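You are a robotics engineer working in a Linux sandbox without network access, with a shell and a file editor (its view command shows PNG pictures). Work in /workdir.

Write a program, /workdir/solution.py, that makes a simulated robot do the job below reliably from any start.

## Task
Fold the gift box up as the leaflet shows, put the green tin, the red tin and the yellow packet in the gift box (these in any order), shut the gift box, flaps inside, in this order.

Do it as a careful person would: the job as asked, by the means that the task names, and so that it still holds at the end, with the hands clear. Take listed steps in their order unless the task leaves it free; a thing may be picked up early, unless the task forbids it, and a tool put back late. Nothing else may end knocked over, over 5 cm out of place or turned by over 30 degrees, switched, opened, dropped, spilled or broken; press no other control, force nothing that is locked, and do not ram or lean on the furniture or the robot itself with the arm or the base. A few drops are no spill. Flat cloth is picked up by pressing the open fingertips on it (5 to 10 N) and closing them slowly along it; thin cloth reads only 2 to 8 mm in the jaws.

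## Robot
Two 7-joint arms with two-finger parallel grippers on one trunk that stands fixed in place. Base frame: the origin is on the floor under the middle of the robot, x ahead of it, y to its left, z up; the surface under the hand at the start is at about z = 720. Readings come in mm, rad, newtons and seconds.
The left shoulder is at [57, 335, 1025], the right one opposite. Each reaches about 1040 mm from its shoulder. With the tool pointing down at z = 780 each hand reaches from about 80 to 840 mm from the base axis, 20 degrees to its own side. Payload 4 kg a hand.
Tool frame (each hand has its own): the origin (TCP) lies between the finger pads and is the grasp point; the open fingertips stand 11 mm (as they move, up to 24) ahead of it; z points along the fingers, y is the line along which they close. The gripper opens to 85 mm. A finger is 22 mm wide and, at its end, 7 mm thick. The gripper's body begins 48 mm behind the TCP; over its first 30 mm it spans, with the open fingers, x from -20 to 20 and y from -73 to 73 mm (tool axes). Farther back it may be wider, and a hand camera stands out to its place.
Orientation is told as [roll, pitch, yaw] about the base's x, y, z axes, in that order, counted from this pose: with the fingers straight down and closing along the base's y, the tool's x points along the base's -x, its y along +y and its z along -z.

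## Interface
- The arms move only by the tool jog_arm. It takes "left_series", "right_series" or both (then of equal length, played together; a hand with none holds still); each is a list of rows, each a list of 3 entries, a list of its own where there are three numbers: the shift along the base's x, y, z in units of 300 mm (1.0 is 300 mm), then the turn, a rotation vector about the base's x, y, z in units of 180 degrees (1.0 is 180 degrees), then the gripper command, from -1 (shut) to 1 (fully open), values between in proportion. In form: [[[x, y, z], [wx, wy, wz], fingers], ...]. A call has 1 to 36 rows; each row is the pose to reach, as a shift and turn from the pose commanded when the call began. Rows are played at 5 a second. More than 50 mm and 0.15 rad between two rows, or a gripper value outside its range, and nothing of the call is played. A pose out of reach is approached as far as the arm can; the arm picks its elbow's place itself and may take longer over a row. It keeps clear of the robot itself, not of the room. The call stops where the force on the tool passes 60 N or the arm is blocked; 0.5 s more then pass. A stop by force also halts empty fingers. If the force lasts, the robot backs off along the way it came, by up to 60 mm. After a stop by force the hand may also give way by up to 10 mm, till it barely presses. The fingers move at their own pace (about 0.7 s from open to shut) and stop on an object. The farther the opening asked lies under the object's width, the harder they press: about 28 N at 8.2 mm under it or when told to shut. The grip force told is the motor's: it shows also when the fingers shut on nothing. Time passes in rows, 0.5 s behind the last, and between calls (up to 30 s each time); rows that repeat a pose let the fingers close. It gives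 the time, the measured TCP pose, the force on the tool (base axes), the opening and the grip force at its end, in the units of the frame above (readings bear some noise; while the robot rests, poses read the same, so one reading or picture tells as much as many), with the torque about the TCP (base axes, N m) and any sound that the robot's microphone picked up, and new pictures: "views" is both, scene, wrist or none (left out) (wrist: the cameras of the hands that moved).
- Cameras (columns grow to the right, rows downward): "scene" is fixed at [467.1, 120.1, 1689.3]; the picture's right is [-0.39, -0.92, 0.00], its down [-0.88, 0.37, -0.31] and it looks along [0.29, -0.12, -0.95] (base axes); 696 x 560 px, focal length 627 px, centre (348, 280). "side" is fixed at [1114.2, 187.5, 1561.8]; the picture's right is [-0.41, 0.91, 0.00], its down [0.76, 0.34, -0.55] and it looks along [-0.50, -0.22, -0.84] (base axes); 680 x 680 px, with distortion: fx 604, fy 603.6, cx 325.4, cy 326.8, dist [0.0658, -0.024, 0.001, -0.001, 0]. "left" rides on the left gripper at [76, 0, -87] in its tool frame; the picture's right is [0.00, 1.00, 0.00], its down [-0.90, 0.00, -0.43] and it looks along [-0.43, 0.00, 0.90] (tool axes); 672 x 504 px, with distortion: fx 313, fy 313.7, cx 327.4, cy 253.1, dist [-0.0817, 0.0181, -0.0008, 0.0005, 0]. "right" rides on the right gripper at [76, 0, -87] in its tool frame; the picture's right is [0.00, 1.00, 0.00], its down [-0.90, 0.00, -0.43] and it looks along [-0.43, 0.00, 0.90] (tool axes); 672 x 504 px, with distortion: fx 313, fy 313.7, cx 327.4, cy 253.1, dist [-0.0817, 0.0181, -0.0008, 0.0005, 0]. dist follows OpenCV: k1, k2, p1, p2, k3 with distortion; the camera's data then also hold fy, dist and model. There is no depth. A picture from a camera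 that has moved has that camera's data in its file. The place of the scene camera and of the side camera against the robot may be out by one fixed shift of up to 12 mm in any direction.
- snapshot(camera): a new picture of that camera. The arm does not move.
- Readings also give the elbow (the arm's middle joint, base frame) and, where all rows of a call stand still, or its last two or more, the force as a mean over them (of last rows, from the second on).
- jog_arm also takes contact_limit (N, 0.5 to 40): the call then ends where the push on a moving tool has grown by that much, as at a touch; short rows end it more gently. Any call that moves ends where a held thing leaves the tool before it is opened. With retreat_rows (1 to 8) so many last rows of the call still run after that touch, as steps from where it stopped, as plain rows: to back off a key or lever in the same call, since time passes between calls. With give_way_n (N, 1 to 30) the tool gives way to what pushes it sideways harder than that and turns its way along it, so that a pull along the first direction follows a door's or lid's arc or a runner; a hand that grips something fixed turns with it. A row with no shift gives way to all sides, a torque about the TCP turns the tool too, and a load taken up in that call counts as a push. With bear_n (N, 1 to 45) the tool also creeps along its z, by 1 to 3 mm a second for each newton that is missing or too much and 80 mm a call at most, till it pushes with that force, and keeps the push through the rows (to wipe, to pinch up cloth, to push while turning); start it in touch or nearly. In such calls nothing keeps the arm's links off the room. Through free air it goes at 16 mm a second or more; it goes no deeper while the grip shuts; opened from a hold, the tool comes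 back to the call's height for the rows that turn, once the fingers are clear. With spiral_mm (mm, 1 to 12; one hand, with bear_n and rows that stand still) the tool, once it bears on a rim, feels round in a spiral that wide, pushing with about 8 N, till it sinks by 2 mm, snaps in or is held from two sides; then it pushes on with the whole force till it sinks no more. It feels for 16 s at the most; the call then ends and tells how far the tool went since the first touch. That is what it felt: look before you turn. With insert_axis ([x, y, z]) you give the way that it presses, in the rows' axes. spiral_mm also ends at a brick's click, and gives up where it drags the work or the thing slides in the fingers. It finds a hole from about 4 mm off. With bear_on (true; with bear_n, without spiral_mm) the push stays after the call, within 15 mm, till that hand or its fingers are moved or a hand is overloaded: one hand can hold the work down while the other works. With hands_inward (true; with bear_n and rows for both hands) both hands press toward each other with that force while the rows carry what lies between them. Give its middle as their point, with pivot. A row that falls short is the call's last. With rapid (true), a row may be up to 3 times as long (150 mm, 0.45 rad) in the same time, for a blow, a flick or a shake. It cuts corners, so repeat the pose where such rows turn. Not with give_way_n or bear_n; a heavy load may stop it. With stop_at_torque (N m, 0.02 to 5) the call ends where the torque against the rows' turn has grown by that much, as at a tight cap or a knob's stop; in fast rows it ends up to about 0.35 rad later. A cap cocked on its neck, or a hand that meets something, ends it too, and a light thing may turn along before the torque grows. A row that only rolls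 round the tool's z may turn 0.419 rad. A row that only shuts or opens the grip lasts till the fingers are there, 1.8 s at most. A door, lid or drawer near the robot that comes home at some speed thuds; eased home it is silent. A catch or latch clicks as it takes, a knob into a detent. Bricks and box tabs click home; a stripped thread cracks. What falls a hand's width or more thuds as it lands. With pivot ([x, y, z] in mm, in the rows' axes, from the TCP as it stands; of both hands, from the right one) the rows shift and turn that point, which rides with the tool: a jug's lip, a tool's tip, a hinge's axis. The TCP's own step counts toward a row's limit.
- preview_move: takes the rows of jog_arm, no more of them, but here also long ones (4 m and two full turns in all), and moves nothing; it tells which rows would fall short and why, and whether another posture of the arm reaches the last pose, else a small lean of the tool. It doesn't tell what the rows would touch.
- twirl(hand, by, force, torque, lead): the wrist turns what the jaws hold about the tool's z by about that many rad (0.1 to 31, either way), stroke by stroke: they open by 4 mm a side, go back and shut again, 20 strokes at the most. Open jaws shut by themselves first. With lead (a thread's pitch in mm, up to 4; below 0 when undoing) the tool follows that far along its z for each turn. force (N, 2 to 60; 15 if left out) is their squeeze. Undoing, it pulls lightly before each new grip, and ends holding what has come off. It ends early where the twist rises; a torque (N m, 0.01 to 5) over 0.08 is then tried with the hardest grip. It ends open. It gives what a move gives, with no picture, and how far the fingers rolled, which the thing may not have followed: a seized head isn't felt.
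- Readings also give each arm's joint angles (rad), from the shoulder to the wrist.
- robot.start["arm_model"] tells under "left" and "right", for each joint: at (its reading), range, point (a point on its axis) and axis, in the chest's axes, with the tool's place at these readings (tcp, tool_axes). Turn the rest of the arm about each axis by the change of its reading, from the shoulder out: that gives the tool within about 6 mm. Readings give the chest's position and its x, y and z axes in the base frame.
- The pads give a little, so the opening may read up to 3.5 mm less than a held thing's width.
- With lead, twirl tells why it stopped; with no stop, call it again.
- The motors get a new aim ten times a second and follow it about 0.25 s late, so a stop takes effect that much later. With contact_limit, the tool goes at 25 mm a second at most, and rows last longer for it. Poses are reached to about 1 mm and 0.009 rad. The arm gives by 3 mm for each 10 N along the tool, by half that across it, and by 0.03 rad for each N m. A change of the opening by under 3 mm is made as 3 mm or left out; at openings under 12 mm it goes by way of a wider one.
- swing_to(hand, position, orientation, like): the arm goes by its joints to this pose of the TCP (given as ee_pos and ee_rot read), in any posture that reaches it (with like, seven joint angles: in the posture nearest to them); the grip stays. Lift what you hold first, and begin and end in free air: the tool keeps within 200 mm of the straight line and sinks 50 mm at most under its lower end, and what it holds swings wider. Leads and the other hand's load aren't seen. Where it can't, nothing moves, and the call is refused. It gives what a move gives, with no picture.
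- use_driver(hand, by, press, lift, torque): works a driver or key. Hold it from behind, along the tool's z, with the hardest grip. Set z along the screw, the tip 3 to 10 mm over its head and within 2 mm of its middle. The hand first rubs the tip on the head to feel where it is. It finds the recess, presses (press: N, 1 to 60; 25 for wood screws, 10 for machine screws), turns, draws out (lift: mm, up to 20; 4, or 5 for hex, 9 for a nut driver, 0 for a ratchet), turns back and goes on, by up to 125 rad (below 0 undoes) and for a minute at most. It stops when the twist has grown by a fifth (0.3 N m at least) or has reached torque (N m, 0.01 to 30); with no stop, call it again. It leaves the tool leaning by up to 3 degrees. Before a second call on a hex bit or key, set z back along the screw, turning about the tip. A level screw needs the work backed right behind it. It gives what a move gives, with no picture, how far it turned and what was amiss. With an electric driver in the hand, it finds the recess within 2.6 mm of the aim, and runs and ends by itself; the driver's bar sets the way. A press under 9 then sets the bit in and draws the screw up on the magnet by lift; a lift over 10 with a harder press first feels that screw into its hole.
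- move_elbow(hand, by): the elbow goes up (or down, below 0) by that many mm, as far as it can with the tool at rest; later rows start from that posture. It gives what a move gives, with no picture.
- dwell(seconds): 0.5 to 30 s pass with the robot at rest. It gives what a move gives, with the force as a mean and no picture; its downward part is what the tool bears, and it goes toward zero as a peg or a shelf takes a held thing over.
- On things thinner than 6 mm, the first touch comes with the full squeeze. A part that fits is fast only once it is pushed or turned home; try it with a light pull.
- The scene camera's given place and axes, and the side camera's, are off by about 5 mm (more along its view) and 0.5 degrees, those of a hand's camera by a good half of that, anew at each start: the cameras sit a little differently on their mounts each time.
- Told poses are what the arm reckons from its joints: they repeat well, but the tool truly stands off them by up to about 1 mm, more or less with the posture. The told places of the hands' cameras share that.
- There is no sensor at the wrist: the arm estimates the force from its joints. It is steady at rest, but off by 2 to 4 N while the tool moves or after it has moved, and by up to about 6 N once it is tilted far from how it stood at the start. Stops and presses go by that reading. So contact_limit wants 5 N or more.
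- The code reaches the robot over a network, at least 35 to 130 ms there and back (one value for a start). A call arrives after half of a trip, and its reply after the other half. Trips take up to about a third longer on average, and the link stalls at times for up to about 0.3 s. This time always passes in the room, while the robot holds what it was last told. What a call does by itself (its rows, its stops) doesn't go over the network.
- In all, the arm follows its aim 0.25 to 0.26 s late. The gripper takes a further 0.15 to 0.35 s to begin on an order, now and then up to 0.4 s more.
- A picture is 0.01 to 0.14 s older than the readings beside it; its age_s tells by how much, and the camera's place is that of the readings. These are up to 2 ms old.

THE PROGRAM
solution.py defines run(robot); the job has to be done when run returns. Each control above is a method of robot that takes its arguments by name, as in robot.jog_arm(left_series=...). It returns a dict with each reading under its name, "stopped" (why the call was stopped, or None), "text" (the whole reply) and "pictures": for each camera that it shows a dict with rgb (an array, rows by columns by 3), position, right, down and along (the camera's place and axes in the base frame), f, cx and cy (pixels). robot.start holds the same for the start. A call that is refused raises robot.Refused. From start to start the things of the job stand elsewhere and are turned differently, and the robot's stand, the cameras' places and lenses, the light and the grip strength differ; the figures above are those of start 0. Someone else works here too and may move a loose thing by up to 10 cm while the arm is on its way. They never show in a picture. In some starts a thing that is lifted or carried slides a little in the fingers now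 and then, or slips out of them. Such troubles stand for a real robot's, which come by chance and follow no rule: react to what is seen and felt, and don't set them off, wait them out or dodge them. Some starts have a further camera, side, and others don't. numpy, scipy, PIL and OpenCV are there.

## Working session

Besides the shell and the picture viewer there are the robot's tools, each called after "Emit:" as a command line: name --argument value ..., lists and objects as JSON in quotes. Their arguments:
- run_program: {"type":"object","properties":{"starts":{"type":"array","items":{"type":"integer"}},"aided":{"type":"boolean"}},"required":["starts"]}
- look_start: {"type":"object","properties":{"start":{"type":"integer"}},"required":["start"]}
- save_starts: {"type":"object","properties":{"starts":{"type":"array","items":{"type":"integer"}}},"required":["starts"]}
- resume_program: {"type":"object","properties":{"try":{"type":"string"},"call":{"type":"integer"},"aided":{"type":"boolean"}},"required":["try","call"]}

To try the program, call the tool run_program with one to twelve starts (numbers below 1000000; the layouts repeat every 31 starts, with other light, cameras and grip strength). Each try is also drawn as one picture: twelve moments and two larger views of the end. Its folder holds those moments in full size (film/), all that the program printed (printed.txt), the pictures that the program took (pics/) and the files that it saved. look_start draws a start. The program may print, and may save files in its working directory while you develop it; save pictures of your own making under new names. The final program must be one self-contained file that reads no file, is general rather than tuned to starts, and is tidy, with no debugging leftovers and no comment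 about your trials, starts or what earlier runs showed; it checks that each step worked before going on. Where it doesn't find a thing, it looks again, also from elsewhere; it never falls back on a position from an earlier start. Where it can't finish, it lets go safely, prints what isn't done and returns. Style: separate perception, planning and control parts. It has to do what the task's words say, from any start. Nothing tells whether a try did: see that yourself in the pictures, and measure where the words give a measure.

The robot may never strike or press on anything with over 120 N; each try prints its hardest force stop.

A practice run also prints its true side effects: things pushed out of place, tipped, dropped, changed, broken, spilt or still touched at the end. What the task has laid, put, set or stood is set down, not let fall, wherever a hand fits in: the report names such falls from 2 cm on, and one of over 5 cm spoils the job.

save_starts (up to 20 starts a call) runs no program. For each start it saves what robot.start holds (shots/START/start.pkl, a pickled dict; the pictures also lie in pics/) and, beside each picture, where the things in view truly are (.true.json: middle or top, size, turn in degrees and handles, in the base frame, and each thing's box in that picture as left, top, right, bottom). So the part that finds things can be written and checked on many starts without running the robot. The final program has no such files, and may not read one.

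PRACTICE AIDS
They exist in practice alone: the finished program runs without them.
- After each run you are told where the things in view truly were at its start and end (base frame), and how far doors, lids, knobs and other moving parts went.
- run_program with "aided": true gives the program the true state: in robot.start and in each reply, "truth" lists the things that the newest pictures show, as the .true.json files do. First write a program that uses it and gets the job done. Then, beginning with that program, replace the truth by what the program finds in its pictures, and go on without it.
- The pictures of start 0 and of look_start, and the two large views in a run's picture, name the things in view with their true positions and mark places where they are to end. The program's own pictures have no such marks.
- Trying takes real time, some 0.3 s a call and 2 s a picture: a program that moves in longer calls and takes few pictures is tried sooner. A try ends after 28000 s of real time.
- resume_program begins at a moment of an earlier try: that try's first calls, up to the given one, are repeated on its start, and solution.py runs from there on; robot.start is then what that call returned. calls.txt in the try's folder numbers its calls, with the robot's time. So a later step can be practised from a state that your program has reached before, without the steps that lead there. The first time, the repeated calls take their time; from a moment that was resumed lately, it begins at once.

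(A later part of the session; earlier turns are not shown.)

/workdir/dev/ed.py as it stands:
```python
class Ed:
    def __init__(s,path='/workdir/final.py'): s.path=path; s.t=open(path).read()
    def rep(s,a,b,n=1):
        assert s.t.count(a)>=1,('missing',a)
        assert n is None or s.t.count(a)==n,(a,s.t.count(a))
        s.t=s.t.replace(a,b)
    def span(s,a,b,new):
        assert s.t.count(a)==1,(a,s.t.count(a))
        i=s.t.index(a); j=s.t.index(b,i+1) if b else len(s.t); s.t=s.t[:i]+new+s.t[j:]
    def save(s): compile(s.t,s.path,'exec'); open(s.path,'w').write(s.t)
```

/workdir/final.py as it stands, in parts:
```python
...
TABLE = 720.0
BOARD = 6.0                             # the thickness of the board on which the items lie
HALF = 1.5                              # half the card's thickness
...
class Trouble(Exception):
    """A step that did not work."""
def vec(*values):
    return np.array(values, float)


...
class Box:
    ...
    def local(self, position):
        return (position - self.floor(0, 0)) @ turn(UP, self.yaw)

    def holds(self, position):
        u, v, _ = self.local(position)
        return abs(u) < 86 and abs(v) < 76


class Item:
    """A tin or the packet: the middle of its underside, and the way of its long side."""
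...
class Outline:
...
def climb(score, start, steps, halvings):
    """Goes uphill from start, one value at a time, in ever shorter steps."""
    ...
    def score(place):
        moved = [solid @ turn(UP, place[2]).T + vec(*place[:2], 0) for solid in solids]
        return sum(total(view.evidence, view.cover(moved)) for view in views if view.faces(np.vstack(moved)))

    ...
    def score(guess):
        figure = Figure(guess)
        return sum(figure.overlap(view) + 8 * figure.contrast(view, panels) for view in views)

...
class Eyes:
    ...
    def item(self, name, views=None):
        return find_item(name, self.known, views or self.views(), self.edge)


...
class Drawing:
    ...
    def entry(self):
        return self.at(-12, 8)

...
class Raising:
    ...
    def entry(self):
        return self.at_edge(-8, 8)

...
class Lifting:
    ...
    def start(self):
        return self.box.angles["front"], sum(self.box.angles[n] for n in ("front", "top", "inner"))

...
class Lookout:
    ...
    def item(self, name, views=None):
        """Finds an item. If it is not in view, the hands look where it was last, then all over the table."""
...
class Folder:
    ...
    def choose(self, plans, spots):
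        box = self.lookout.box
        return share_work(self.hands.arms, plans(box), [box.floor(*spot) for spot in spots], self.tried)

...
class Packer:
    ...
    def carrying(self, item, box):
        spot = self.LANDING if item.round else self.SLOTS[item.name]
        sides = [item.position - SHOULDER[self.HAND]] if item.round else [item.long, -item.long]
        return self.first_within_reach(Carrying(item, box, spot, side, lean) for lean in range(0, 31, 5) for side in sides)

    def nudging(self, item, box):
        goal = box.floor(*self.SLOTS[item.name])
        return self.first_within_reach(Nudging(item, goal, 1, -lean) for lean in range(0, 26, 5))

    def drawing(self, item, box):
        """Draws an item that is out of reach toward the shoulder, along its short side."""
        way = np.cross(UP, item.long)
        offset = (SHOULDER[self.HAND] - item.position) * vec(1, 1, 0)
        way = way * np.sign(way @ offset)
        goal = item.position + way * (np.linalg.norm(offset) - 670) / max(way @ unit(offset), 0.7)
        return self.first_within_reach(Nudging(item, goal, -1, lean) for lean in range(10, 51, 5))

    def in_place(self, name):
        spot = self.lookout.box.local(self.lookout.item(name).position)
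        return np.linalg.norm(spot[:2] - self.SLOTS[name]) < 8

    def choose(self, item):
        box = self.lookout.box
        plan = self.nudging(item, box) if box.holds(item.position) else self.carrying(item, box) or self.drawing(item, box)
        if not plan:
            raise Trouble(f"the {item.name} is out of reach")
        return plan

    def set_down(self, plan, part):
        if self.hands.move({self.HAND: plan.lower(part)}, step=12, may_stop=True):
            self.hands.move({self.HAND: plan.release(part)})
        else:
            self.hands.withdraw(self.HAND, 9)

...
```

```bash
cd /workdir; export OMP_NUM_THREADS=1 OPENBLAS_NUM_THREADS=1; python - <<'E'
import sys; sys.path.insert(0,'dev')
from ed import Ed
e=Ed()
e.span("    heights = [TABLE + 2 * HALF] if","    item = Item(name, vec(*values[:2], height)",'''    height = TABLE + (2 * HALF if box.holds(vec(*start[:2], TABLE)) else BOARD)
    shown, values = climb(lambda v: score(v, height), start, vec(4, 4, 6), 3)
''')
e.rep('''def work_places(''','''def fits_inside(box, hand_pose):
    """Whether both fingers find room between the box's walls."""
    position, rot, width = hand_pose
    return all((abs(box.local(position + side * (width / 2 + 13) * rot[:, 1])[:2]) < (72, 60)).all() for side in (1, -1))


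def work_places(''')
e.span("    def in_place(self, name):","    def set_down(",'''    def choose(self, item):
        """The next move for an item. None once it lies in the box, in its place or where no finger gets at it."""
        box = self.lookout.box
        if box.holds(item.position):
            if np.linalg.norm(box.local(item.position)[:2] - self.SLOTS[item.name]) < 8:
                return None
            plan = self.nudging(item, box) if item.round else self.carrying(item, box)
            return plan if plan and fits_inside(box, plan.entry()) else None
        plan = self.carrying(item, box) or self.drawing(item, box)
        if not plan:
            raise Trouble(f"the {item.name} is out of reach")
        return plan

    def packed(self, name):
        return self.choose(self.lookout.item(name)) is None

''')
e.rep("self.packer.in_place(name)","self.packer.packed(name)")
e.rep('''        rough = self.choose(self.lookout.item(name))
''','''        rough = self.choose(self.lookout.item(name))
        if not rough:
            return
''')
e.rep('''raise Trouble(f"the {name} has been moved")''','''raise Trouble(f"the {name} is not where it was")''')
e.save()
E
grep -A22 "TRY raise the inner wall 1" runs/055_start14/log.txt | cut -c1-170; grep -h "READ.*\(inner\|front wall\|shut\)" runs/055_*/log.txt | cut -c8-
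```

```text
# TRY raise the inner wall 1 [215]
[216] t=473.1 swing_to left | l p=380.1,360.8,980.5 F=-0.5,0.4,0.3 w=85.1/0 | r p=528.1,-423.2,979.7 F=0.8,-0.3,-1.2 w=85.1/0 
[217] t=482.1 swing_to right | l p=380.3,360.4,980.4 F=-1.4,1.1,-0.3 w=85.1/0 | r p=525.3,-151.1,909.9 F=2.7,-1.1,-2.1 w=85.1/0 
# GLANCE e24 True 528,-224,180 err -0.2,-0.6,0.2
[222] t=484.3 jog_arm Rx5 | l p=380.2,360.4,980.5 F=-0.8,1.5,-0.5 w=85.1/0 | r p=524.7,-150.4,756.1 F=1.4,-0.3,-0.8 w=0.0/35 
[223] t=485.6 jog_arm Rx4 | l p=379.8,360.5,980.7 F=-1.0,1.6,-0.5 w=85.1/0 | r p=524.5,-150.4,744.2 F=-3.1,-4.7,25.4 w=0.0/35 
[224] t=486.6 jog_arm Rx2 | l p=379.7,360.6,980.7 F=-1.0,1.6,-0.4 w=85.1/0 | r p=524.4,-150.5,744.0 F=-0.3,-0.9,33.1 w=0.0/35 
[225] t=502.1 swing_to left | l p=528.2,-15.2,910.5 F=0.1,0.8,-0.5 w=85.1/0 | r p=524.6,-150.5,744.0 F=0.0,-0.8,33.4 w=0.0/35 
# GLANCE e25 True 528,-224,180 err -1.2,-0.6,0.2
[229] t=504.6 jog_arm Lx7 | l p=528.8,-15.9,751.0 F=-0.4,1.0,-0.1 w=40.0/0 | r p=524.6,-150.5,744.0 F=-0.3,-1.0,33.8 w=0.0/34 
[230] t=506.1 jog_arm Lx5 | l p=528.6,-20.5,741.9 F=-1.5,0.8,-1.6 w=40.0/0 | r p=524.6,-150.5,744.0 F=0.1,-0.7,33.3 w=0.0/34 
[231] t=507.3 jog_arm Lx3 | l p=530.3,-23.4,742.6 F=-0.7,9.4,3.0 w=40.0/0 | r p=524.6,-150.5,744.0 F=0.1,-1.0,33.4 w=0.0/35 
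[232] t=509.9 jog_arm Lx10 | l p=524.1,-26.1,746.4 F=0.5,11.9,0.5 w=40.0/0 | r p=524.6,-151.1,744.0 F=-0.4,-0.8,33.5 w=0.0/34 
[233] t=515.3 jog_arm Lx24 | l p=527.0,-100.7,774.5 F=0.3,0.6,1.1 w=40.0/0 | r p=524.8,-151.8,743.8 F=-0.1,-2.2,33.8 w=0.0/34 
[234] t=523.9 dwell  | l p=527.0,-100.5,774.8 F=0.3,0.6,1.1 w=40.0/0 | r p=524.8,-151.7,743.8 F=0.2,-1.9,33.6 w=0.0/35 
[235] t=527.2 jog_arm Lx10 | l p=527.1,-45.5,814.7 F=-0.6,0.3,0.6 w=40.0/0 | r p=524.8,-151.7,743.8 F=0.2,-2.0,33.8 w=0.0/35 
[236] t=528.4 jog_arm Lx3 | l p=526.9,-45.6,910.0 F=0.5,0.4,-0.4 w=40.0/0 | r p=524.9,-151.7,743.8 F=0.3,-1.9,33.5 w=0.0/35 
[237] t=531.9 jog_arm Lx11 | l p=379.9,359.8,980.1 F=0.0,0.0,-0.4 w=40.0/0 | r p=524.9,-151.7,743.8 F=0.4,-1.8,33.6 w=0.0/34 
[238] t=533.3 jog_arm Rx4 | l p=380.7,359.4,980.0 F=-0.4,0.1,0.0 w=40.0/0 | r p=524.8,-152.0,813.7 F=1.5,0.3,-2.3 w=0.0/34 
[239] t=534.5 jog_arm Rx3 | l p=380.7,359.4,980.0 F=0.4,0.3,-0.2 w=40.0/0 | r p=524.4,-151.4,909.8 F=2.0,-2.3,-1.6 w=0.0/34 
[240] t=542.9 swing_to right | l p=380.7,359.4,980.0 F=0.6,0.4,0.4 w=40.0/0 | r p=528.8,-423.9,980.0 F=1.1,0.1,-1.3 w=0.0/35 
[241] t=555.8 swing_to left | l p=527.6,-93.9,979.8 F=0.4,0.8,-0.2 w=40.0/0 | r p=528.8,-423.8,979.9 F=1.3,0.0,-1.5 w=0.0/35 
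[242] t=557.4 jog_arm Lx1 Rx1 | l p=527.6,-93.8,979.9 F=-0.5,1.7,-0.6 w=85.1/0 | r p=528.8,-423.8,979.9 F=1.3,-0.2,-1.5 w=85.1/0 
e26 [222] raise the inner wall True 529,-223,180 err -0.5,-0.8,0.0 front=1/0 top=70/72
e29 [247] raise the front wall True 530,-223,180 err -0.3,-1.1,0.1 front=28/27 top=74/72
e32 [275] lock the front wall True 529,-223,181 err -0.3,-0.9,-0.3 front=90/90 top=180/179
e26 [220] raise the inner wall True 529,-223,180 err 0.8,-0.3,0.4 front=-2/0 top=72/70
e29 [245] raise the front wall True 530,-223,180 err 0.6,0.2,0.2 front=30/29 top=68/69
e32 [273] lock the front wall True 529,-222,181 err 0.0,-0.2,-0.1 front=88/90 top=179/179
e88 [583] shut the lid True 533,-84,181 err 0.3,1.1,0.1 back=86/88 lid=103/93
e26 [246] raise the inner wall True 529,-225,181 err -0.7,0.0,-0.1 front=-2/0 top=4/2
e29 [278] raise the inner wall True 529,-226,181 err -0.7,-0.1,-0.1 front=-1/0 top=74/70
e32 [306] raise the front wall True 531,-226,181 err -0.4,-0.9,0.6 front=28/29 top=74/70
e35 [337] lock the front wall True 531,-225,181 err 0.5,-0.2,0.3 front=87/90 top=180/179
e78 [628] shut the lid True 531,-67,181 err 0.1,0.2,0.3 back=86/88 lid=98/93
e26 [221] raise the inner wall True 483,-224,180 err 0.9,-0.7,0.3 front=-3/0 top=72/69
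e29 [246] raise the front wall True 484,-223,180 err -0.3,-0.1,0.1 front=30/30 top=67/67
e32 [276] lock the front wall True 482,-223,181 err 0.4,0.1,0.8 front=89/90 top=178/179
e75 [534] shut the lid True 487,-67,181 err 0.7,0.5,0.0 back=87/88 lid=90/93
e26 [220] raise the inner wall True 528,-231,181 err -0.5,-0.6,-0.1 front=-3/0 top=73/71
e29 [245] raise the front wall True 529,-230,181 err -0.7,0.1,-0.1 front=30/30 top=68/68
e32 [276] lock the front wall True 529,-230,181 err -0.9,0.0,0.3 front=89/90 top=180/179
e26 [245] raise the inner wall True 528,-222,179 err -0.1,-1.0,-0.7 front=-1/0 top=73/72
e29 [273] raise the front wall True 528,-222,180 err -0.1,-1.3,-0.5 front=28/29 top=72/70
e32 [305] lock the front wall True 527,-222,180 err -0.6,-1.1,-0.1 front=89/90 top=179/179
```

Emit:
run_program --starts '[18,19,20,21,23,24,25,27,29,30]'

```text
start 18: the program ran to its end; ended at 1260 s after 530 calls; force stops 0; side effects: none; picture: runs/056_start18/film.png
truly, at the start (base frame, mm): gift box middle [564.0, -159.0, 721.0], turned 174.0 degrees; green tin middle [755.0, 111.0, 735.0], turned -110.0 degrees; gift box inside top [564.0, -161.0, 723.0], turned 174.0 degrees; red tin middle [666.0, 143.0, 735.0], turned -110.0 degrees; yellow packet middle [572.0, 177.0, 735.0], turned -110.0 degrees; narrow parts board middle [661.0, 145.0, 723.0], turned -110.0 degrees; gift box right back ear middle [441.0, -249.0, 721.0], turned to 0.0 degrees (shut 90.0, open 0.0); gift box back wall middle [553.0, -262.0, 721.0], turned to -0.0 degrees (shut 90.0, open 0.0); gift box right lid wing middle [441.0, -352.0, 721.0], turned to 0.0 degrees (shut 90.0, open 0.0); gift box inner wall middle [581.0, 3.0, 721.0], turned to -0.0 degrees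 (shut 90.0, open 0.0); gift box lid middle [543.0, -359.0, 721.0], turned to 0.0 degrees (shut 90.0, open 0.0); gift box right side middle [451.0, -147.0, 721.0], turned to -0.0 degrees (shut 90.0, open 0.0); gift box wall top middle [578.0, -27.0, 721.0], turned to -0.0 degrees (shut 90.0, open 0.0); gift box right front ear middle [462.0, -45.0, 721.0], turned to -0.0 degrees (shut 90.0, open 0.0); gift box left back ear middle [666.0, -273.0, 721.0], turned to 0.0 degrees (shut 90.0, open 0.0); gift box front wall middle [575.0, -56.0, 721.0], turned to -0.0 degrees (shut 90.0, open 0.0)
truly, at the end (base frame, mm): gift box middle [486.0, -67.0, 721.0], turned 180.0 degrees; green tin middle [529.0, -107.0, 732.0], turned -88.0 degrees; gift box inside top [486.0, -69.0, 723.0], turned 180.0 degrees; red tin middle [530.0, -44.0, 732.0], turned -95.0 degrees; yellow packet middle [457.0, -68.0, 732.0], turned 179.0 degrees; gift box wall top middle [486.0, 6.0, 774.0], turned to 94.0 degrees (shut 90.0, open 0.0); gift box right front ear middle [429.0, 6.0, 748.0], turned to 89.6 degrees (shut 90.0, open 0.0); gift box front wall middle [486.0, 10.0, 748.0], turned to 89.5 degrees (shut 90.0, open 0.0); narrow parts board middle [661.0, 145.0, 723.0], turned -110.0 degrees; gift box inner wall middle [486.0, 2.0, 748.0], turned to 85.2 degrees (shut 90.0, open 0.0); gift box lid flap middle [486.0, -2.0, 751.0], turned to 86.8 degrees (shut 90.0, open 0.0)
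truly, parts that move: gift box right back ear turns from 90 (shut) to 0 (open) degrees: 0 at the start, -38.2 to 150.8 on the way, 89.5 at the end; gift box back wall turns from 90 (shut) to 0 (open) degrees: -0 at the start, -0.7 to 90.5 on the way, 87.7 at the end; gift box right lid wing turns from 90 (shut) to 0 (open) degrees: 0 at the start, -0.2 to 163.9 on the way, 97.3 at the end; gift box inner wall turns from 90 (shut) to 0 (open) degrees: -0 at the start, -0.1 to 108.8 on the way, 85.2 at the end; gift box lid turns from 90 (shut) to 0 (open) degrees: 0 at the start, -0.4 to 93 on the way, 93 at the end; gift box right side turns from 90 (shut) to 0 (open) degrees: -0 at the start, -0 to 149.2 on the way, 89.7 at the end; gift box wall top turns from 90 (shut) to 0 (open) degrees: -0 at the start, -0 to 112.2 on the way, 94 at the end; gift box right front ear turns from 90 (shut) to 0 (open) degrees: -0 at the start, -38.2 to 148.6 on the way, 89.6 at the end
cams 3

start 19: the program ran to its end; ended at 1362 s after 549 calls; force stops 0; side effects: none; picture: runs/056_start19/film.png
truly, at the start (base frame, mm): gift box middle [572.0, -220.0, 721.0], turned -171.0 degrees; green tin middle [598.0, 138.0, 735.0], turned 87.0 degrees; gift box inside top [572.0, -222.0, 723.0], turned -171.0 degrees; red tin middle [693.0, 134.0, 735.0], turned 87.0 degrees; yellow packet middle [793.0, 129.0, 735.0], turned 87.0 degrees; gift box right side middle [460.0, -238.0, 721.0], turned to -0.0 degrees (shut 90.0, open 0.0); narrow parts board middle [698.0, 134.0, 723.0], turned 87.0 degrees; gift box right back ear middle [477.0, -340.0, 721.0], turned to 0.0 degrees (shut 90.0, open 0.0); gift box right front ear middle [444.0, -137.0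, 721.0], turned to -0.0 degrees (shut 90.0, open 0.0); gift box back wall middle [589.0, -322.0, 721.0], turned to -0.0 degrees (shut 90.0, open 0.0); gift box front wall middle [556.0, -118.0, 721.0], turned to -0.0 degrees (shut 90.0, open 0.0); gift box inner wall middle [546.0, -60.0, 721.0], turned to -0.0 degrees (shut 90.0, open 0.0); gift box wall top middle [551.0, -89.0, 721.0], turned to -0.0 degrees (shut 90.0, open 0.0); gift box right lid wing middle [504.0, -439.0, 721.0], turned to 0.0 degrees (shut 90.0, open 0.0); gift box left side middle [684.0, -202.0, 721.0], turned to -0.0 degrees (shut 90.0, open 0.0); gift box lid middle [604.0, -419.0, 721.0], turned to 0.0 degrees (shut 90.0, open 0.0)
truly, at the end (base frame, mm): gift box middle [484.0, -69.0, 721.0], turned -179.0 degrees; gift box inside top [484.0, -71.0, 723.0], turned -179.0 degrees; red tin middle [526.0, -45.0, 732.0], turned 106.0 degrees; yellow packet middle [453.0, -72.0, 732.0], turned 1.0 degrees; gift box wall top middle [483.0, 4.0, 774.0], turned to 93.4 degrees (shut 90.0, open 0.0); gift box right front ear middle [426.0, 3.0, 748.0], turned to 89.6 degrees (shut 90.0, open 0.0); gift box front wall middle [483.0, 8.0, 748.0], turned to 89.5 degrees (shut 90.0, open 0.0); gift box inner wall middle [483.0, 0.0, 748.0], turned to 85.8 degrees (shut 90.0, open 0.0); gift box lid flap middle [483.0, -4.0, 750.0], turned to 86.6 degrees (shut 90.0, open 0.0)
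truly, parts that move: gift box right side turns from 90 (shut) to 0 (open) degrees: -0 at the start, -0 to 150.3 on the way, 89.9 at the end; gift box right back ear turns from 90 (shut) to 0 (open) degrees: 0 at the start, -42.8 to 150.6 on the way, 89.5 at the end; gift box right front ear turns from 90 (shut) to 0 (open) degrees: -0 at the start, -42.8 to 150.9 on the way, 89.6 at the end; gift box back wall turns from 90 (shut) to 0 (open) degrees: -0 at the start, -0.6 to 90.5 on the way, 87.7 at the end; gift box front wall turns from 90 (shut) to 0 (open) degrees: -0 at the start, -0 to 90.5 on the way, 89.5 at the end; gift box inner wall turns from 90 (shut) to 0 (open) degrees: -0 at the start, -0.1 to 108.4 on the way, 85.8 at the end; gift box wall top turns from 90 (shut) to 0 (open) degrees: -0 at the start, -0 to 111.5 on the way, 93.4 at the end; gift box right lid wing turns from 90 (shut) to 0 (open) degrees: 0 at the start, -0.1 to 165.9 on the way, 98.8 at the end
put the yellow packet in x2 [516]
cams 3

start 20: the program ran to its end; ended at 1261 s after 587 calls; force stops 0; side effects: none; picture: runs/056_start20/film.png
truly, at the start (base frame, mm): gift box middle [595.0, -168.0, 721.0], turned -174.0 degrees; green tin middle [486.0, 196.0, 735.0], turned 88.0 degrees; gift box inside top [595.0, -170.0, 723.0], turned -174.0 degrees; red tin middle [581.0, 193.0, 735.0], turned 88.0 degrees; yellow packet middle [681.0, 190.0, 735.0], turned 88.0 degrees; gift box right side middle [482.0, -180.0, 721.0], turned to -0.0 degrees (shut 90.0, open 0.0); gift box right back ear middle [493.0, -282.0, 721.0], turned to 0.0 degrees (shut 90.0, open 0.0); gift box back wall middle [606.0, -271.0, 721.0], turned to -0.0 degrees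 (shut 90.0, open 0.0); gift box right front ear middle [471.0, -78.0, 721.0], turned to -0.0 degrees (shut 90.0, open 0.0); gift box right lid wing middle [515.0, -382.0, 721.0], turned to 0.0 degrees (shut 90.0, open 0.0); narrow parts board middle [586.0, 193.0, 723.0], turned 88.0 degrees; gift box front wall middle [584.0, -65.0, 721.0], turned to -0.0 degrees (shut 90.0, open 0.0); gift box lid middle [616.0, -368.0, 721.0], turned to 0.0 degrees (shut 90.0, open 0.0); gift box wall top middle [580.0, -35.0, 721.0], turned to -0.0 degrees (shut 90.0, open 0.0); gift box left side middle [707.0, -156.0, 721.0], turned to -0.0 degrees (shut 90.0, open 0.0); gift box left back ear middle [718.0, -258.0, 721.0], turned to 0.0 degrees (shut 90.0, open 0.0)
truly, at the end (base frame, mm): gift box middle [530.0, -68.0, 721.0], turned -180.0 degrees; narrow parts board middle [586.0, 193.0, 723.0], turned 88.0 degrees; gift box wall top middle [530.0, 5.0, 774.0], turned to 93.1 degrees (shut 90.0, open 0.0); gift box front wall middle [530.0, 9.0, 748.0], turned to 89.5 degrees (shut 90.0, open 0.0)
truly, parts that move: gift box right side turns from 90 (shut) to 0 (open) degrees: -0 at the start, -0 to 151.4 on the way, 90.1 at the end; gift box right back ear turns from 90 (shut) to 0 (open) degrees: 0 at the start, -46.8 to 150.8 on the way, 89.5 at the end; gift box back wall turns from 90 (shut) to 0 (open) degrees: -0 at the start, -1.6 to 90.5 on the way, 87.7 at the end; gift box right front ear turns from 90 (shut) to 0 (open) degrees: -0 at the start, -46.9 to 150.4 on the way, 89.6 at the end; gift box right lid wing turns from 90 (shut) to 0 (open) degrees: 0 at the start, -0.7 to 165.4 on the way, 98.5 at the end; gift box front wall turns from 90 (shut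) to 0 (open) degrees: -0 at the start, -0 to 90.5 on the way, 89.5 at the end; gift box lid turns from 90 (shut) to 0 (open) degrees: 0 at the start, -0.5 to 93.5 on the way, 93.5 at the end; gift box wall top turns from 90 (shut) to 0 (open) degrees: -0 at the start, -0 to 111.4 on the way, 93.1 at the end
cams 4

start 21: the program ran to its end; ended at 1287 s after 532 calls; force stops 0; side effects: none; picture: runs/056_start21/film.png
truly, at the start (base frame, mm): gift box middle [614.0, 11.0, 721.0], turned -159.0 degrees; green tin middle [520.0, 296.0, 735.0], turned 80.0 degrees; gift box inside top [615.0, 10.0, 723.0], turned -159.0 degrees; red tin middle [613.0, 281.0, 735.0], turned 80.0 degrees; yellow packet middle [712.0, 264.0, 735.0], turned 80.0 degrees; gift box right back ear middle [545.0, -125.0, 721.0], turned to 0.0 degrees (shut 90.0, open 0.0); gift box right side middle [509.0, -29.0, 721.0], turned to -0.0 degrees (shut 90.0, open 0.0); gift box right lid wing middle [591.0, -216.0, 721.0], turned to 0.0 degrees (shut 90.0, open 0.0); gift box back wall middle [651.0, -85.0, 721.0], turned to -0.0 degrees (shut 90.0, open 0.0); gift box lid middle [686.0, -177.0, 721.0], turned to 0.0 degrees (shut 90.0, open 0.0); gift box right front ear middle [472.0, 67.0, 721.0], turned to -0.0 degrees (shut 90.0, open 0.0); gift box front wall middle [578.0, 108.0, 721.0], turned to -0.0 degrees (shut 90.0, open 0.0); gift box left back ear middle [756.0, -45.0, 721.0], turned to 0.0 degrees (shut 90.0, open 0.0); gift box lid flap middle [719.0, -265.0, 721.0], turned to 0.0 degrees (shut 90.0, open 0.0); gift box left side middle [720.0, 51.0, 721.0], turned to -0.0 degrees (shut 90.0, open 0.0); gift box wall top middle [567.0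, 136.0, 721.0], turned to -0.0 degrees (shut 90.0, open 0.0)
truly, at the end (base frame, mm): gift box middle [533.0, -65.0, 721.0], turned -179.0 degrees; green tin middle [577.0, -101.0, 732.0], turned 92.0 degrees; red tin middle [575.0, -38.0, 732.0], turned 91.0 degrees; yellow packet middle [502.0, -66.0, 732.0], turned 1.0 degrees; narrow parts board middle [618.0, 280.0, 723.0], turned 80.0 degrees; gift box right front ear middle [475.0, 8.0, 748.0], turned to 89.6 degrees (shut 90.0, open 0.0); gift box wall top middle [532.0, 9.0, 774.0], turned to 94.4 degrees (shut 90.0, open 0.0); gift box front wall middle [532.0, 12.0, 748.0], turned to 89.5 degrees (shut 90.0, open 0.0)
truly, parts that move: gift box right back ear turns from 90 (shut) to 0 (open) degrees: 0 at the start, -45.2 to 150.8 on the way, 89.5 at the end; gift box right side turns from 90 (shut) to 0 (open) degrees: -0 at the start, -0 to 150.9 on the way, 89.9 at the end; gift box right lid wing turns from 90 (shut) to 0 (open) degrees: 0 at the start, -0.2 to 164.2 on the way, 97.8 at the end; gift box back wall turns from 90 (shut) to 0 (open) degrees: -0 at the start, -1.2 to 90.5 on the way, 87.7 at the end; gift box lid turns from 90 (shut) to 0 (open) degrees: 0 at the start, -0.4 to 93 on the way, 93 at the end; gift box right front ear turns from 90 (shut) to 0 (open) degrees: -0 at the start, -45.3 to 148.2 on the way, 89.6 at the end; gift box front wall turns from 90 (shut) to 0 (open) degrees: -0 at the start, -0 to 90.5 on the way, 89.5 at the end; gift box left back ear turns from 90 (shut) to 0 (open) degrees: 0 at the start, -27.9 to 150.6 on the way, 89.5 at the end
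cams 3

start 23: the program ran to its end; ended at 1352 s after 535 calls; force stops 0; side effects: none; picture: runs/056_start23/film.png
truly, at the start (base frame, mm): gift box middle [624.0, -63.0, 721.0], turned -165.0 degrees; green tin middle [777.0, 235.0, 735.0], turned -96.0 degrees; gift box inside top [624.0, -65.0, 723.0], turned -165.0 degrees; red tin middle [683.0, 245.0, 735.0], turned -96.0 degrees; yellow packet middle [584.0, 257.0, 735.0], turned -96.0 degrees; gift box right side middle [515.0, -93.0, 721.0], turned to -0.0 degrees (shut 90.0, open 0.0); gift box right back ear middle [542.0, -192.0, 721.0], turned to 0.0 degrees (shut 90.0, open 0.0); gift box right front ear middle [488.0, 6.0, 721.0], turned to -0.0 degrees (shut 90.0, open 0.0); gift box back wall middle [651.0, -163.0, 721.0], turned to -0.0 degrees (shut 90.0, open 0.0); gift box front wall middle [597.0, 36.0, 721.0], turned to -0.0 degrees (shut 90.0, open 0.0); gift box right lid wing middle [579.0, -287.0, 721.0], turned to 0.0 degrees (shut 90.0, open 0.0); gift box wall top middle [589.0, 65.0, 721.0], turned to -0.0 degrees (shut 90.0, open 0.0); gift box lid middle [677.0, -258.0, 721.0], turned to 0.0 degrees (shut 90.0, open 0.0); gift box inner wall middle [582.0, 94.0, 721.0], turned to -0.0 degrees (shut 90.0, open 0.0); gift box left side middle [733.0, -34.0, 721.0], turned to -0.0 degrees (shut 90.0, open 0.0); narrow parts board middle [678.0, 246.0, 723.0], turned -96.0 degrees
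truly, at the end (base frame, mm): gift box middle [533.0, -69.0, 721.0], turned -179.0 degrees; green tin middle [579.0, -108.0, 732.0], turned -83.0 degrees; gift box inside top [533.0, -71.0, 723.0], turned -179.0 degrees; red tin middle [577.0, -46.0, 732.0], turned -82.0 degrees; yellow packet middle [504.0, -73.0, 732.0], turned -178.0 degrees; narrow parts board middle [678.0, 246.0, 723.0], turned -96.0 degrees; gift box right front ear middle [474.0, 3.0, 748.0], turned to 89.6 degrees (shut 90.0, open 0.0); gift box wall top middle [532.0, 4.0, 774.0], turned to 94.1 degrees (shut 90.0, open 0.0); gift box front wall middle [532.0, 7.0, 748.0], turned to 89.5 degrees (shut 90.0, open 0.0)
truly, parts that move: gift box right side turns from 90 (shut) to 0 (open) degrees: -0 at the start, -0 to 148.3 on the way, 89.7 at the end; gift box right back ear turns from 90 (shut) to 0 (open) degrees: 0 at the start, -34.4 to 148.7 on the way, 89.5 at the end; gift box right front ear turns from 90 (shut) to 0 (open) degrees: -0 at the start, -34.4 to 150.2 on the way, 89.6 at the end; gift box back wall turns from 90 (shut) to 0 (open) degrees: -0 at the start, -0.7 to 90.5 on the way, 87.7 at the end; gift box front wall turns from 90 (shut) to 0 (open) degrees: -0 at the start, -0 to 90.5 on the way, 89.5 at the end; gift box right lid wing turns from 90 (shut) to 0 (open) degrees: 0 at the start, -2.4 to 164.9 on the way, 98.3 at the end; gift box wall top turns from 90 (shut) to 0 (open) degrees: -0 at the start, -0 to 114.4 on the way, 94.1 at the end; gift box lid turns from 90 (shut) to 0 (open) degrees: 0 at the start, -0.4 to 93.2 on the way, 93.2 at the end
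cams 3

start 24: the program ran to its end; ended at 1704 s after 645 calls; force stops 0; side effects: none; picture: runs/056_start24/film.png
truly, at the start (base frame, mm): gift box middle [555.0, -235.0, 721.0], turned 152.0 degrees; green tin middle [538.0, 61.0, 735.0], turned 96.0 degrees; gift box inside top [554.0, -237.0, 723.0], turned 152.0 degrees; red tin middle [633.0, 72.0, 735.0], turned 96.0 degrees; yellow packet middle [732.0, 83.0, 735.0], turned 96.0 degrees; gift box back wall middle [505.0, -326.0, 721.0], turned to -0.0 degrees (shut 90.0, open 0.0); gift box right back ear middle [406.0, -272.0, 721.0], turned to 0.0 degrees (shut 90.0, open 0.0); gift box right side middle [455.0, -182.0, 721.0], turned to -0.0 degrees (shut 90.0, open 0.0); gift box right lid wing middle [367.0, -367.0, 721.0], turned to 0.0 degrees (shut 90.0, open 0.0); gift box lid middle [459.0, -412.0, 721.0], turned to -0.0 degrees (shut 90.0, open 0.0); gift box left back ear middle [605.0, -379.0, 721.0], turned to 0.0 degrees (shut 90.0, open 0.0); gift box right front ear middle [504.0, -91.0, 721.0], turned to -0.0 degrees (shut 90.0, open 0.0); gift box front wall middle [604.0, -145.0, 721.0], turned to -0.0 degrees (shut 90.0, open 0.0); gift box left side middle [654.0, -289.0, 721.0], turned to -0.0 degrees (shut 90.0, open 0.0); gift box wall top middle [618.0, -118.0, 721.0], turned to -0.0 degrees (shut 90.0, open 0.0); narrow parts board middle [638.0, 72.0, 723.0], turned 96.0 degrees
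truly, at the end (base frame, mm): gift box middle [487.0, -104.0, 721.0], turned -180.0 degrees; green tin middle [532.0, -145.0, 732.0], turned 126.0 degrees; gift box inside top [487.0, -106.0, 723.0], turned -180.0 degrees; red tin middle [531.0, -81.0, 732.0], turned 118.0 degrees; yellow packet middle [456.0, -108.0, 732.0], turned -178.0 degrees; gift box right back ear middle [429.0, -178.0, 748.0], turned to 89.5 degrees (shut 90.0, open 0.0)
truly, parts that move: gift box back wall turns from 90 (shut) to 0 (open) degrees: -0 at the start, -0.9 to 90.5 on the way, 87.7 at the end; gift box right back ear turns from 90 (shut) to 0 (open) degrees: 0 at the start, -31.6 to 151 on the way, 89.5 at the end; gift box right side turns from 90 (shut) to 0 (open) degrees: -0 at the start, -0 to 147.7 on the way, 89.5 at the end; gift box right lid wing turns from 90 (shut) to 0 (open) degrees: 0 at the start, -0.2 to 163.9 on the way, 97.4 at the end; gift box lid turns from 90 (shut) to 0 (open) degrees: -0 at the start, -0.3 to 92.8 on the way, 92.8 at the end; gift box left back ear turns from 90 (shut) to 0 (open) degrees: 0 at the start, -36.9 to 151.2 on the way, 89.5 at the end; gift box right front ear turns from 90 (shut) to 0 (open) degrees: -0 at the start, -31.7 to 149.6 on the way, 89.6 at the end; gift box front wall turns from 90 (shut) to 0 (open) degrees: -0 at the start, -0 to 90.5 on the way, 89.5 at the end
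fold the near side x3 [99]
raise the inner wall x3 [333]
cams 3

start 25: the program ran to its end; ended at 1333 s after 534 calls; force stops 0; side effects: none; picture: runs/056_start25/film.png
truly, at the start (base frame, mm): gift box middle [652.0, -148.0, 721.0], turned 156.0 degrees; green tin middle [602.0, 118.0, 735.0], turned 170.0 degrees; gift box inside top [652.0, -150.0, 723.0], turned 156.0 degrees; red tin middle [619.0, 211.0, 735.0], turned 170.0 degrees; yellow packet middle [637.0, 310.0, 735.0], turned 170.0 degrees; gift box right back ear middle [508.0, -197.0, 721.0], turned to 0.0 degrees (shut 90.0, open 0.0); gift box right side middle [548.0, -103.0, 721.0], turned to -0.0 degrees (shut 90.0, open 0.0); narrow parts board middle [620.0, 216.0, 723.0], turned 170.0 degrees; gift box back wall middle [611.0, -243.0, 721.0], turned to -0.0 degrees (shut 90.0, open 0.0); gift box right lid wing middle [477.0, -295.0, 721.0], turned to 0.0 degrees (shut 90.0, open 0.0); gift box right front ear middle [590.0, -9.0, 721.0], turned to -0.0 degrees (shut 90.0, open 0.0); gift box lid middle [572.0, -333.0, 721.0], turned to 0.0 degrees (shut 90.0, open 0.0); gift box front wall middle [693.0, -54.0, 721.0], turned to -0.0 degrees (shut 90.0, open 0.0); gift box left back ear middle [715.0, -287.0, 721.0], turned to 0.0 degrees (shut 90.0, open 0.0); gift box wall top middle [705.0, -26.0, 721.0], turned to -0.0 degrees (shut 90.0, open 0.0); gift box left side middle [756.0, -193.0, 721.0], turned to -0.0 degrees (shut 90.0, open 0.0)
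truly, at the end (base frame, mm): gift box middle [533.0, -66.0, 721.0], turned -180.0 degrees; green tin middle [576.0, -103.0, 732.0], turned -165.0 degrees; gift box inside top [533.0, -67.0, 723.0], turned -180.0 degrees; red tin middle [576.0, -40.0, 732.0], turned -175.0 degrees; yellow packet middle [503.0, -67.0, 732.0], turned -179.0 degrees; narrow parts board middle [620.0, 216.0, 723.0], turned 170.0 degrees; gift box right front ear middle [475.0, 7.0, 748.0], turned to 89.6 degrees (shut 90.0, open 0.0); gift box wall top middle [532.0, 8.0, 774.0], turned to 94.5 degrees (shut 90.0, open 0.0); gift box front wall middle [532.0, 11.0, 748.0], turned to 89.5 degrees (shut 90.0, open 0.0)
truly, parts that move: gift box right back ear turns from 90 (shut) to 0 (open) degrees: 0 at the start, -41.4 to 151.8 on the way, 89.5 at the end; gift box right side turns from 90 (shut) to 0 (open) degrees: -0 at the start, -0 to 150 on the way, 90 at the end; gift box back wall turns from 90 (shut) to 0 (open) degrees: -0 at the start, -0.6 to 90.5 on the way, 87.7 at the end; gift box right lid wing turns from 90 (shut) to 0 (open) degrees: 0 at the start, -0.3 to 163.8 on the way, 97.2 at the end; gift box right front ear turns from 90 (shut) to 0 (open) degrees: -0 at the start, -41.5 to 148.9 on the way, 89.6 at the end; gift box lid turns from 90 (shut) to 0 (open) degrees: 0 at the start, -0.4 to 93.4 on the way, 93.4 at the end; gift box front wall turns from 90 (shut) to 0 (open) degrees: -0 at the start, -0 to 90.5 on the way, 89.5 at the end; gift box left back ear turns from 90 (shut) to 0 (open) degrees: 0 at the start, -27.9 to 150.1 on the way, 89.5 at the end
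cams 3

start 27: the program ran to its end; ended at 1354 s after 607 calls; force stops 0; side effects: none; picture: runs/056_start27/film.png
truly, at the start (base frame, mm): gift box middle [545.0, -75.0, 721.0], turned 169.0 degrees; green tin middle [609.0, 232.0, 735.0], turned 68.0 degrees; gift box inside top [545.0, -77.0, 723.0], turned 169.0 degrees; red tin middle [697.0, 196.0, 735.0], turned 68.0 degrees; yellow packet middle [789.0, 158.0, 735.0], turned 68.0 degrees; gift box back wall middle [525.0, -176.0, 721.0], turned to -0.0 degrees (shut 90.0, open 0.0); gift box inner wall middle [576.0, 85.0, 721.0], turned to -0.0 degrees (shut 90.0, open 0.0); gift box right front ear middle [453.0, 47.0, 721.0], turned to -0.0 degrees (shut 90.0, open 0.0); gift box lid middle [507.0, -272.0, 721.0], turned to -0.0 degrees (shut 90.0, open 0.0); gift box wall top middle [570.0, 56.0, 721.0], turned to -0.0 degrees (shut 90.0, open 0.0); gift box right back ear middle [414.0, -154.0, 721.0], turned to 0.0 degrees (shut 90.0, open 0.0); gift box left back ear middle [636.0, -197.0, 721.0], turned to 0.0 degrees (shut 90.0, open 0.0); gift box right lid wing middle [406.0, -256.0, 721.0], turned to 0.0 degrees (shut 90.0, open 0.0); narrow parts board middle [702.0, 194.0, 723.0], turned 68.0 degrees; gift box front wall middle [565.0, 27.0, 721.0], turned to -0.0 degrees (shut 90.0, open 0.0); gift box right side middle [434.0, -53.0, 721.0], turned to -0.0 degrees (shut 90.0, open 0.0)
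truly, at the end (base frame, mm): gift box middle [487.0, -69.0, 721.0], turned 180.0 degrees; gift box wall top middle [487.0, 5.0, 774.0], turned to 92.8 degrees (shut 90.0, open 0.0); gift box front wall middle [487.0, 8.0, 748.0], turned to 89.5 degrees (shut 90.0, open 0.0); gift box inner wall middle [487.0, 1.0, 748.0], turned to 86.4 degrees (shut 90.0, open 0.0); gift box lid flap middle [487.0, -3.0, 750.0], turned to 86.5 degrees (shut 90.0, open 0.0); narrow parts board middle [702.0, 194.0, 723.0], turned 68.0 degrees
truly, parts that move: gift box back wall turns from 90 (shut) to 0 (open) degrees: -0 at the start, -0.6 to 90.5 on the way, 87.7 at the end; gift box inner wall turns from 90 (shut) to 0 (open) degrees: -0 at the start, -0.1 to 109.1 on the way, 86.4 at the end; gift box right front ear turns from 90 (shut) to 0 (open) degrees: -0 at the start, -40 to 149.6 on the way, 89.6 at the end; gift box lid turns from 90 (shut) to 0 (open) degrees: -0 at the start, -0.4 to 93.2 on the way, 93.2 at the end; gift box wall top turns from 90 (shut) to 0 (open) degrees: -0 at the start, -0 to 108.7 on the way, 92.8 at the end; gift box right back ear turns from 90 (shut) to 0 (open) degrees: 0 at the start, -39.9 to 150.4 on the way, 89.5 at the end; gift box left back ear turns from 90 (shut) to 0 (open) degrees: 0 at the start, -28.9 to 150 on the way, 89.5 at the end; gift box right lid wing turns from 90 (shut) to 0 (open) degrees: 0 at the start, -0.1 to 165 on the way, 97.9 at the end
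put the yellow packet in x2 [572]
cams 4

start 29: the program ran to its end; ended at 1279 s after 554 calls; force stops 0; side effects: none; picture: runs/056_start29/film.png
truly, at the start (base frame, mm): gift box middle [653.0, -85.0, 721.0], turned 177.0 degrees; green tin middle [717.0, 206.0, 735.0], turned 81.0 degrees; gift box inside top [653.0, -87.0, 723.0], turned 177.0 degrees; red tin middle [811.0, 191.0, 735.0], turned 81.0 degrees; yellow packet middle [909.0, 175.0, 735.0], turned 81.0 degrees; gift box right side middle [540.0, -80.0, 721.0], turned to -0.0 degrees (shut 90.0, open 0.0); gift box right back ear middle [535.0, -183.0, 721.0], turned to 0.0 degrees (shut 90.0, open 0.0); gift box back wall middle [648.0, -189.0, 721.0], turned to -0.0 degrees (shut 90.0, open 0.0); gift box right front ear middle [545.0, 22.0, 721.0], turned to -0.0 degrees (shut 90.0, open 0.0); gift box right lid wing middle [541.0, -285.0, 721.0], turned to 0.0 degrees (shut 90.0, open 0.0); gift box front wall middle [658.0, 18.0, 721.0], turned to -0.0 degrees (shut 90.0, open 0.0); gift box lid middle [643.0, -287.0, 721.0], turned to 0.0 degrees (shut 90.0, open 0.0); gift box wall top middle [659.0, 48.0, 721.0], turned to -0.0 degrees (shut 90.0, open 0.0); gift box inner wall middle [660.0, 77.0, 721.0], turned to -0.0 degrees (shut 90.0, open 0.0); gift box left side middle [766.0, -91.0, 721.0], turned to -0.0 degrees (shut 90.0, open 0.0); gift box left back ear middle [761.0, -193.0, 721.0], turned to 0.0 degrees (shut 90.0, open 0.0)
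truly, at the end (base frame, mm): gift box middle [585.0, -67.0, 721.0], turned -179.0 degrees; green tin middle [628.0, -106.0, 732.0], turned 97.0 degrees; gift box inside top [585.0, -68.0, 723.0], turned -179.0 degrees; red tin middle [628.0, -42.0, 732.0], turned 99.0 degrees; yellow packet middle [554.0, -69.0, 732.0], turned 1.0 degrees; gift box right front ear middle [527.0, 6.0, 748.0], turned to 89.6 degrees (shut 90.0, open 0.0)
truly, parts that move: gift box right side turns from 90 (shut) to 0 (open) degrees: -0 at the start, -0 to 149.6 on the way, 89.6 at the end; gift box right back ear turns from 90 (shut) to 0 (open) degrees: 0 at the start, -39.9 to 149.9 on the way, 89.5 at the end; gift box back wall turns from 90 (shut) to 0 (open) degrees: -0 at the start, -0.8 to 90.5 on the way, 87.7 at the end; gift box right front ear turns from 90 (shut) to 0 (open) degrees: -0 at the start, -40 to 148.8 on the way, 89.6 at the end; gift box right lid wing turns from 90 (shut) to 0 (open) degrees: 0 at the start, -0.3 to 155.3 on the way, 92.3 at the end; gift box front wall turns from 90 (shut) to 0 (open) degrees: -0 at the start, -0 to 90.5 on the way, 89.5 at the end; gift box lid turns from 90 (shut) to 0 (open) degrees: 0 at the start, -0.4 to 93.5 on the way, 93.5 at the end; gift box wall top turns from 90 (shut) to 0 (open) degrees: -0 at the start, -0 to 113.5 on the way, 92.8 at the end
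put the yellow packet in x2 [521]
cams 3

start 30: the program ran to its end; ended at 1275 s after 531 calls; force stops 0; side effects: none; picture: runs/056_start30/film.png
truly, at the start (base frame, mm): gift box middle [586.0, -176.0, 721.0], turned -177.0 degrees; green tin middle [708.0, 129.0, 735.0], turned -101.0 degrees; gift box inside top [586.0, -177.0, 723.0], turned -177.0 degrees; red tin middle [615.0, 147.0, 735.0], turned -101.0 degrees; yellow packet middle [517.0, 167.0, 735.0], turned -101.0 degrees; gift box back wall middle [592.0, -279.0, 721.0], turned to -0.0 degrees (shut 90.0, open 0.0); gift box right back ear middle [479.0, -284.0, 721.0], turned to 0.0 degrees (shut 90.0, open 0.0); gift box lid middle [597.0, -377.0, 721.0], turned to 0.0 degrees (shut 90.0, open 0.0); gift box right lid wing middle [495.0, -386.0, 721.0], turned to 0.0 degrees (shut 90.0, open 0.0); gift box right side middle [473.0, -182.0, 721.0], turned to -0.0 degrees (shut 90.0, open 0.0); gift box left back ear middle [705.0, -272.0, 721.0], turned to 0.0 degrees (shut 90.0, open 0.0); gift box left lid wing middle [699.0, -374.0, 721.0], turned to 0.0 degrees (shut 90.0, open 0.0); gift box left side middle [699.0, -170.0, 721.0], turned to -0.0 degrees (shut 90.0, open 0.0); gift box lid flap middle [602.0, -470.0, 721.0], turned to 0.0 degrees (shut 90.0, open 0.0); gift box front wall middle [580.0, -73.0, 721.0], turned to -0.0 degrees (shut 90.0, open 0.0); gift box right front ear middle [468.0, -79.0, 721.0], turned to -0.0 degrees (shut 90.0, open 0.0)
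truly, at the end (base frame, mm): gift box middle [533.0, -66.0, 721.0], turned -179.0 degrees; green tin middle [577.0, -105.0, 732.0], turned -85.0 degrees; gift box inside top [533.0, -68.0, 723.0], turned -179.0 degrees; red tin middle [574.0, -41.0, 732.0], turned -82.0 degrees; yellow packet middle [502.0, -70.0, 732.0], turned -178.0 degrees; narrow parts board middle [610.0, 148.0, 723.0], turned -101.0 degrees; gift box right front ear middle [474.0, 6.0, 748.0], turned to 89.6 degrees (shut 90.0, open 0.0); gift box wall top middle [531.0, 7.0, 774.0], turned to 91.1 degrees (shut 90.0, open 0.0); gift box front wall middle [531.0, 10.0, 748.0], turned to 89.5 degrees (shut 90.0, open 0.0)
truly, parts that move: gift box back wall turns from 90 (shut) to 0 (open) degrees: -0 at the start, -1.4 to 90.5 on the way, 87.7 at the end; gift box right back ear turns from 90 (shut) to 0 (open) degrees: 0 at the start, -35.1 to 151.7 on the way, 89.5 at the end; gift box lid turns from 90 (shut) to 0 (open) degrees: 0 at the start, -0.4 to 93.3 on the way, 93.3 at the end; gift box right lid wing turns from 90 (shut) to 0 (open) degrees: 0 at the start, -0.3 to 165.7 on the way, 98.8 at the end; gift box right side turns from 90 (shut) to 0 (open) degrees: -0 at the start, -0 to 148.5 on the way, 89.5 at the end; gift box left back ear turns from 90 (shut) to 0 (open) degrees: 0 at the start, -27.9 to 151 on the way, 89.5 at the end; gift box left lid wing turns from 90 (shut) to 0 (open) degrees: 0 at the start, 0 to 165.9 on the way, 98.9 at the end; gift box left side turns from 90 (shut) to 0 (open) degrees: -0 at the start, -0 to 146.7 on the way, 89.5 at the end
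cams 3
```

```bash
cd /workdir; ls; ls runs | tail -15; wc -l final.py; cat solution.py
```

```text
__pycache__
core.py
dev
final.py
pics
runs
shots
solution.py
start0
055_start13
055_start14
055_start15
055_start16
055_start17
056_start18
056_start19
056_start20
056_start21
056_start23
056_start24
056_start25
056_start27
056_start29
056_start30
1957 final.py
import sys; sys.path.insert(0,'/workdir/dev')
from watch import run
```

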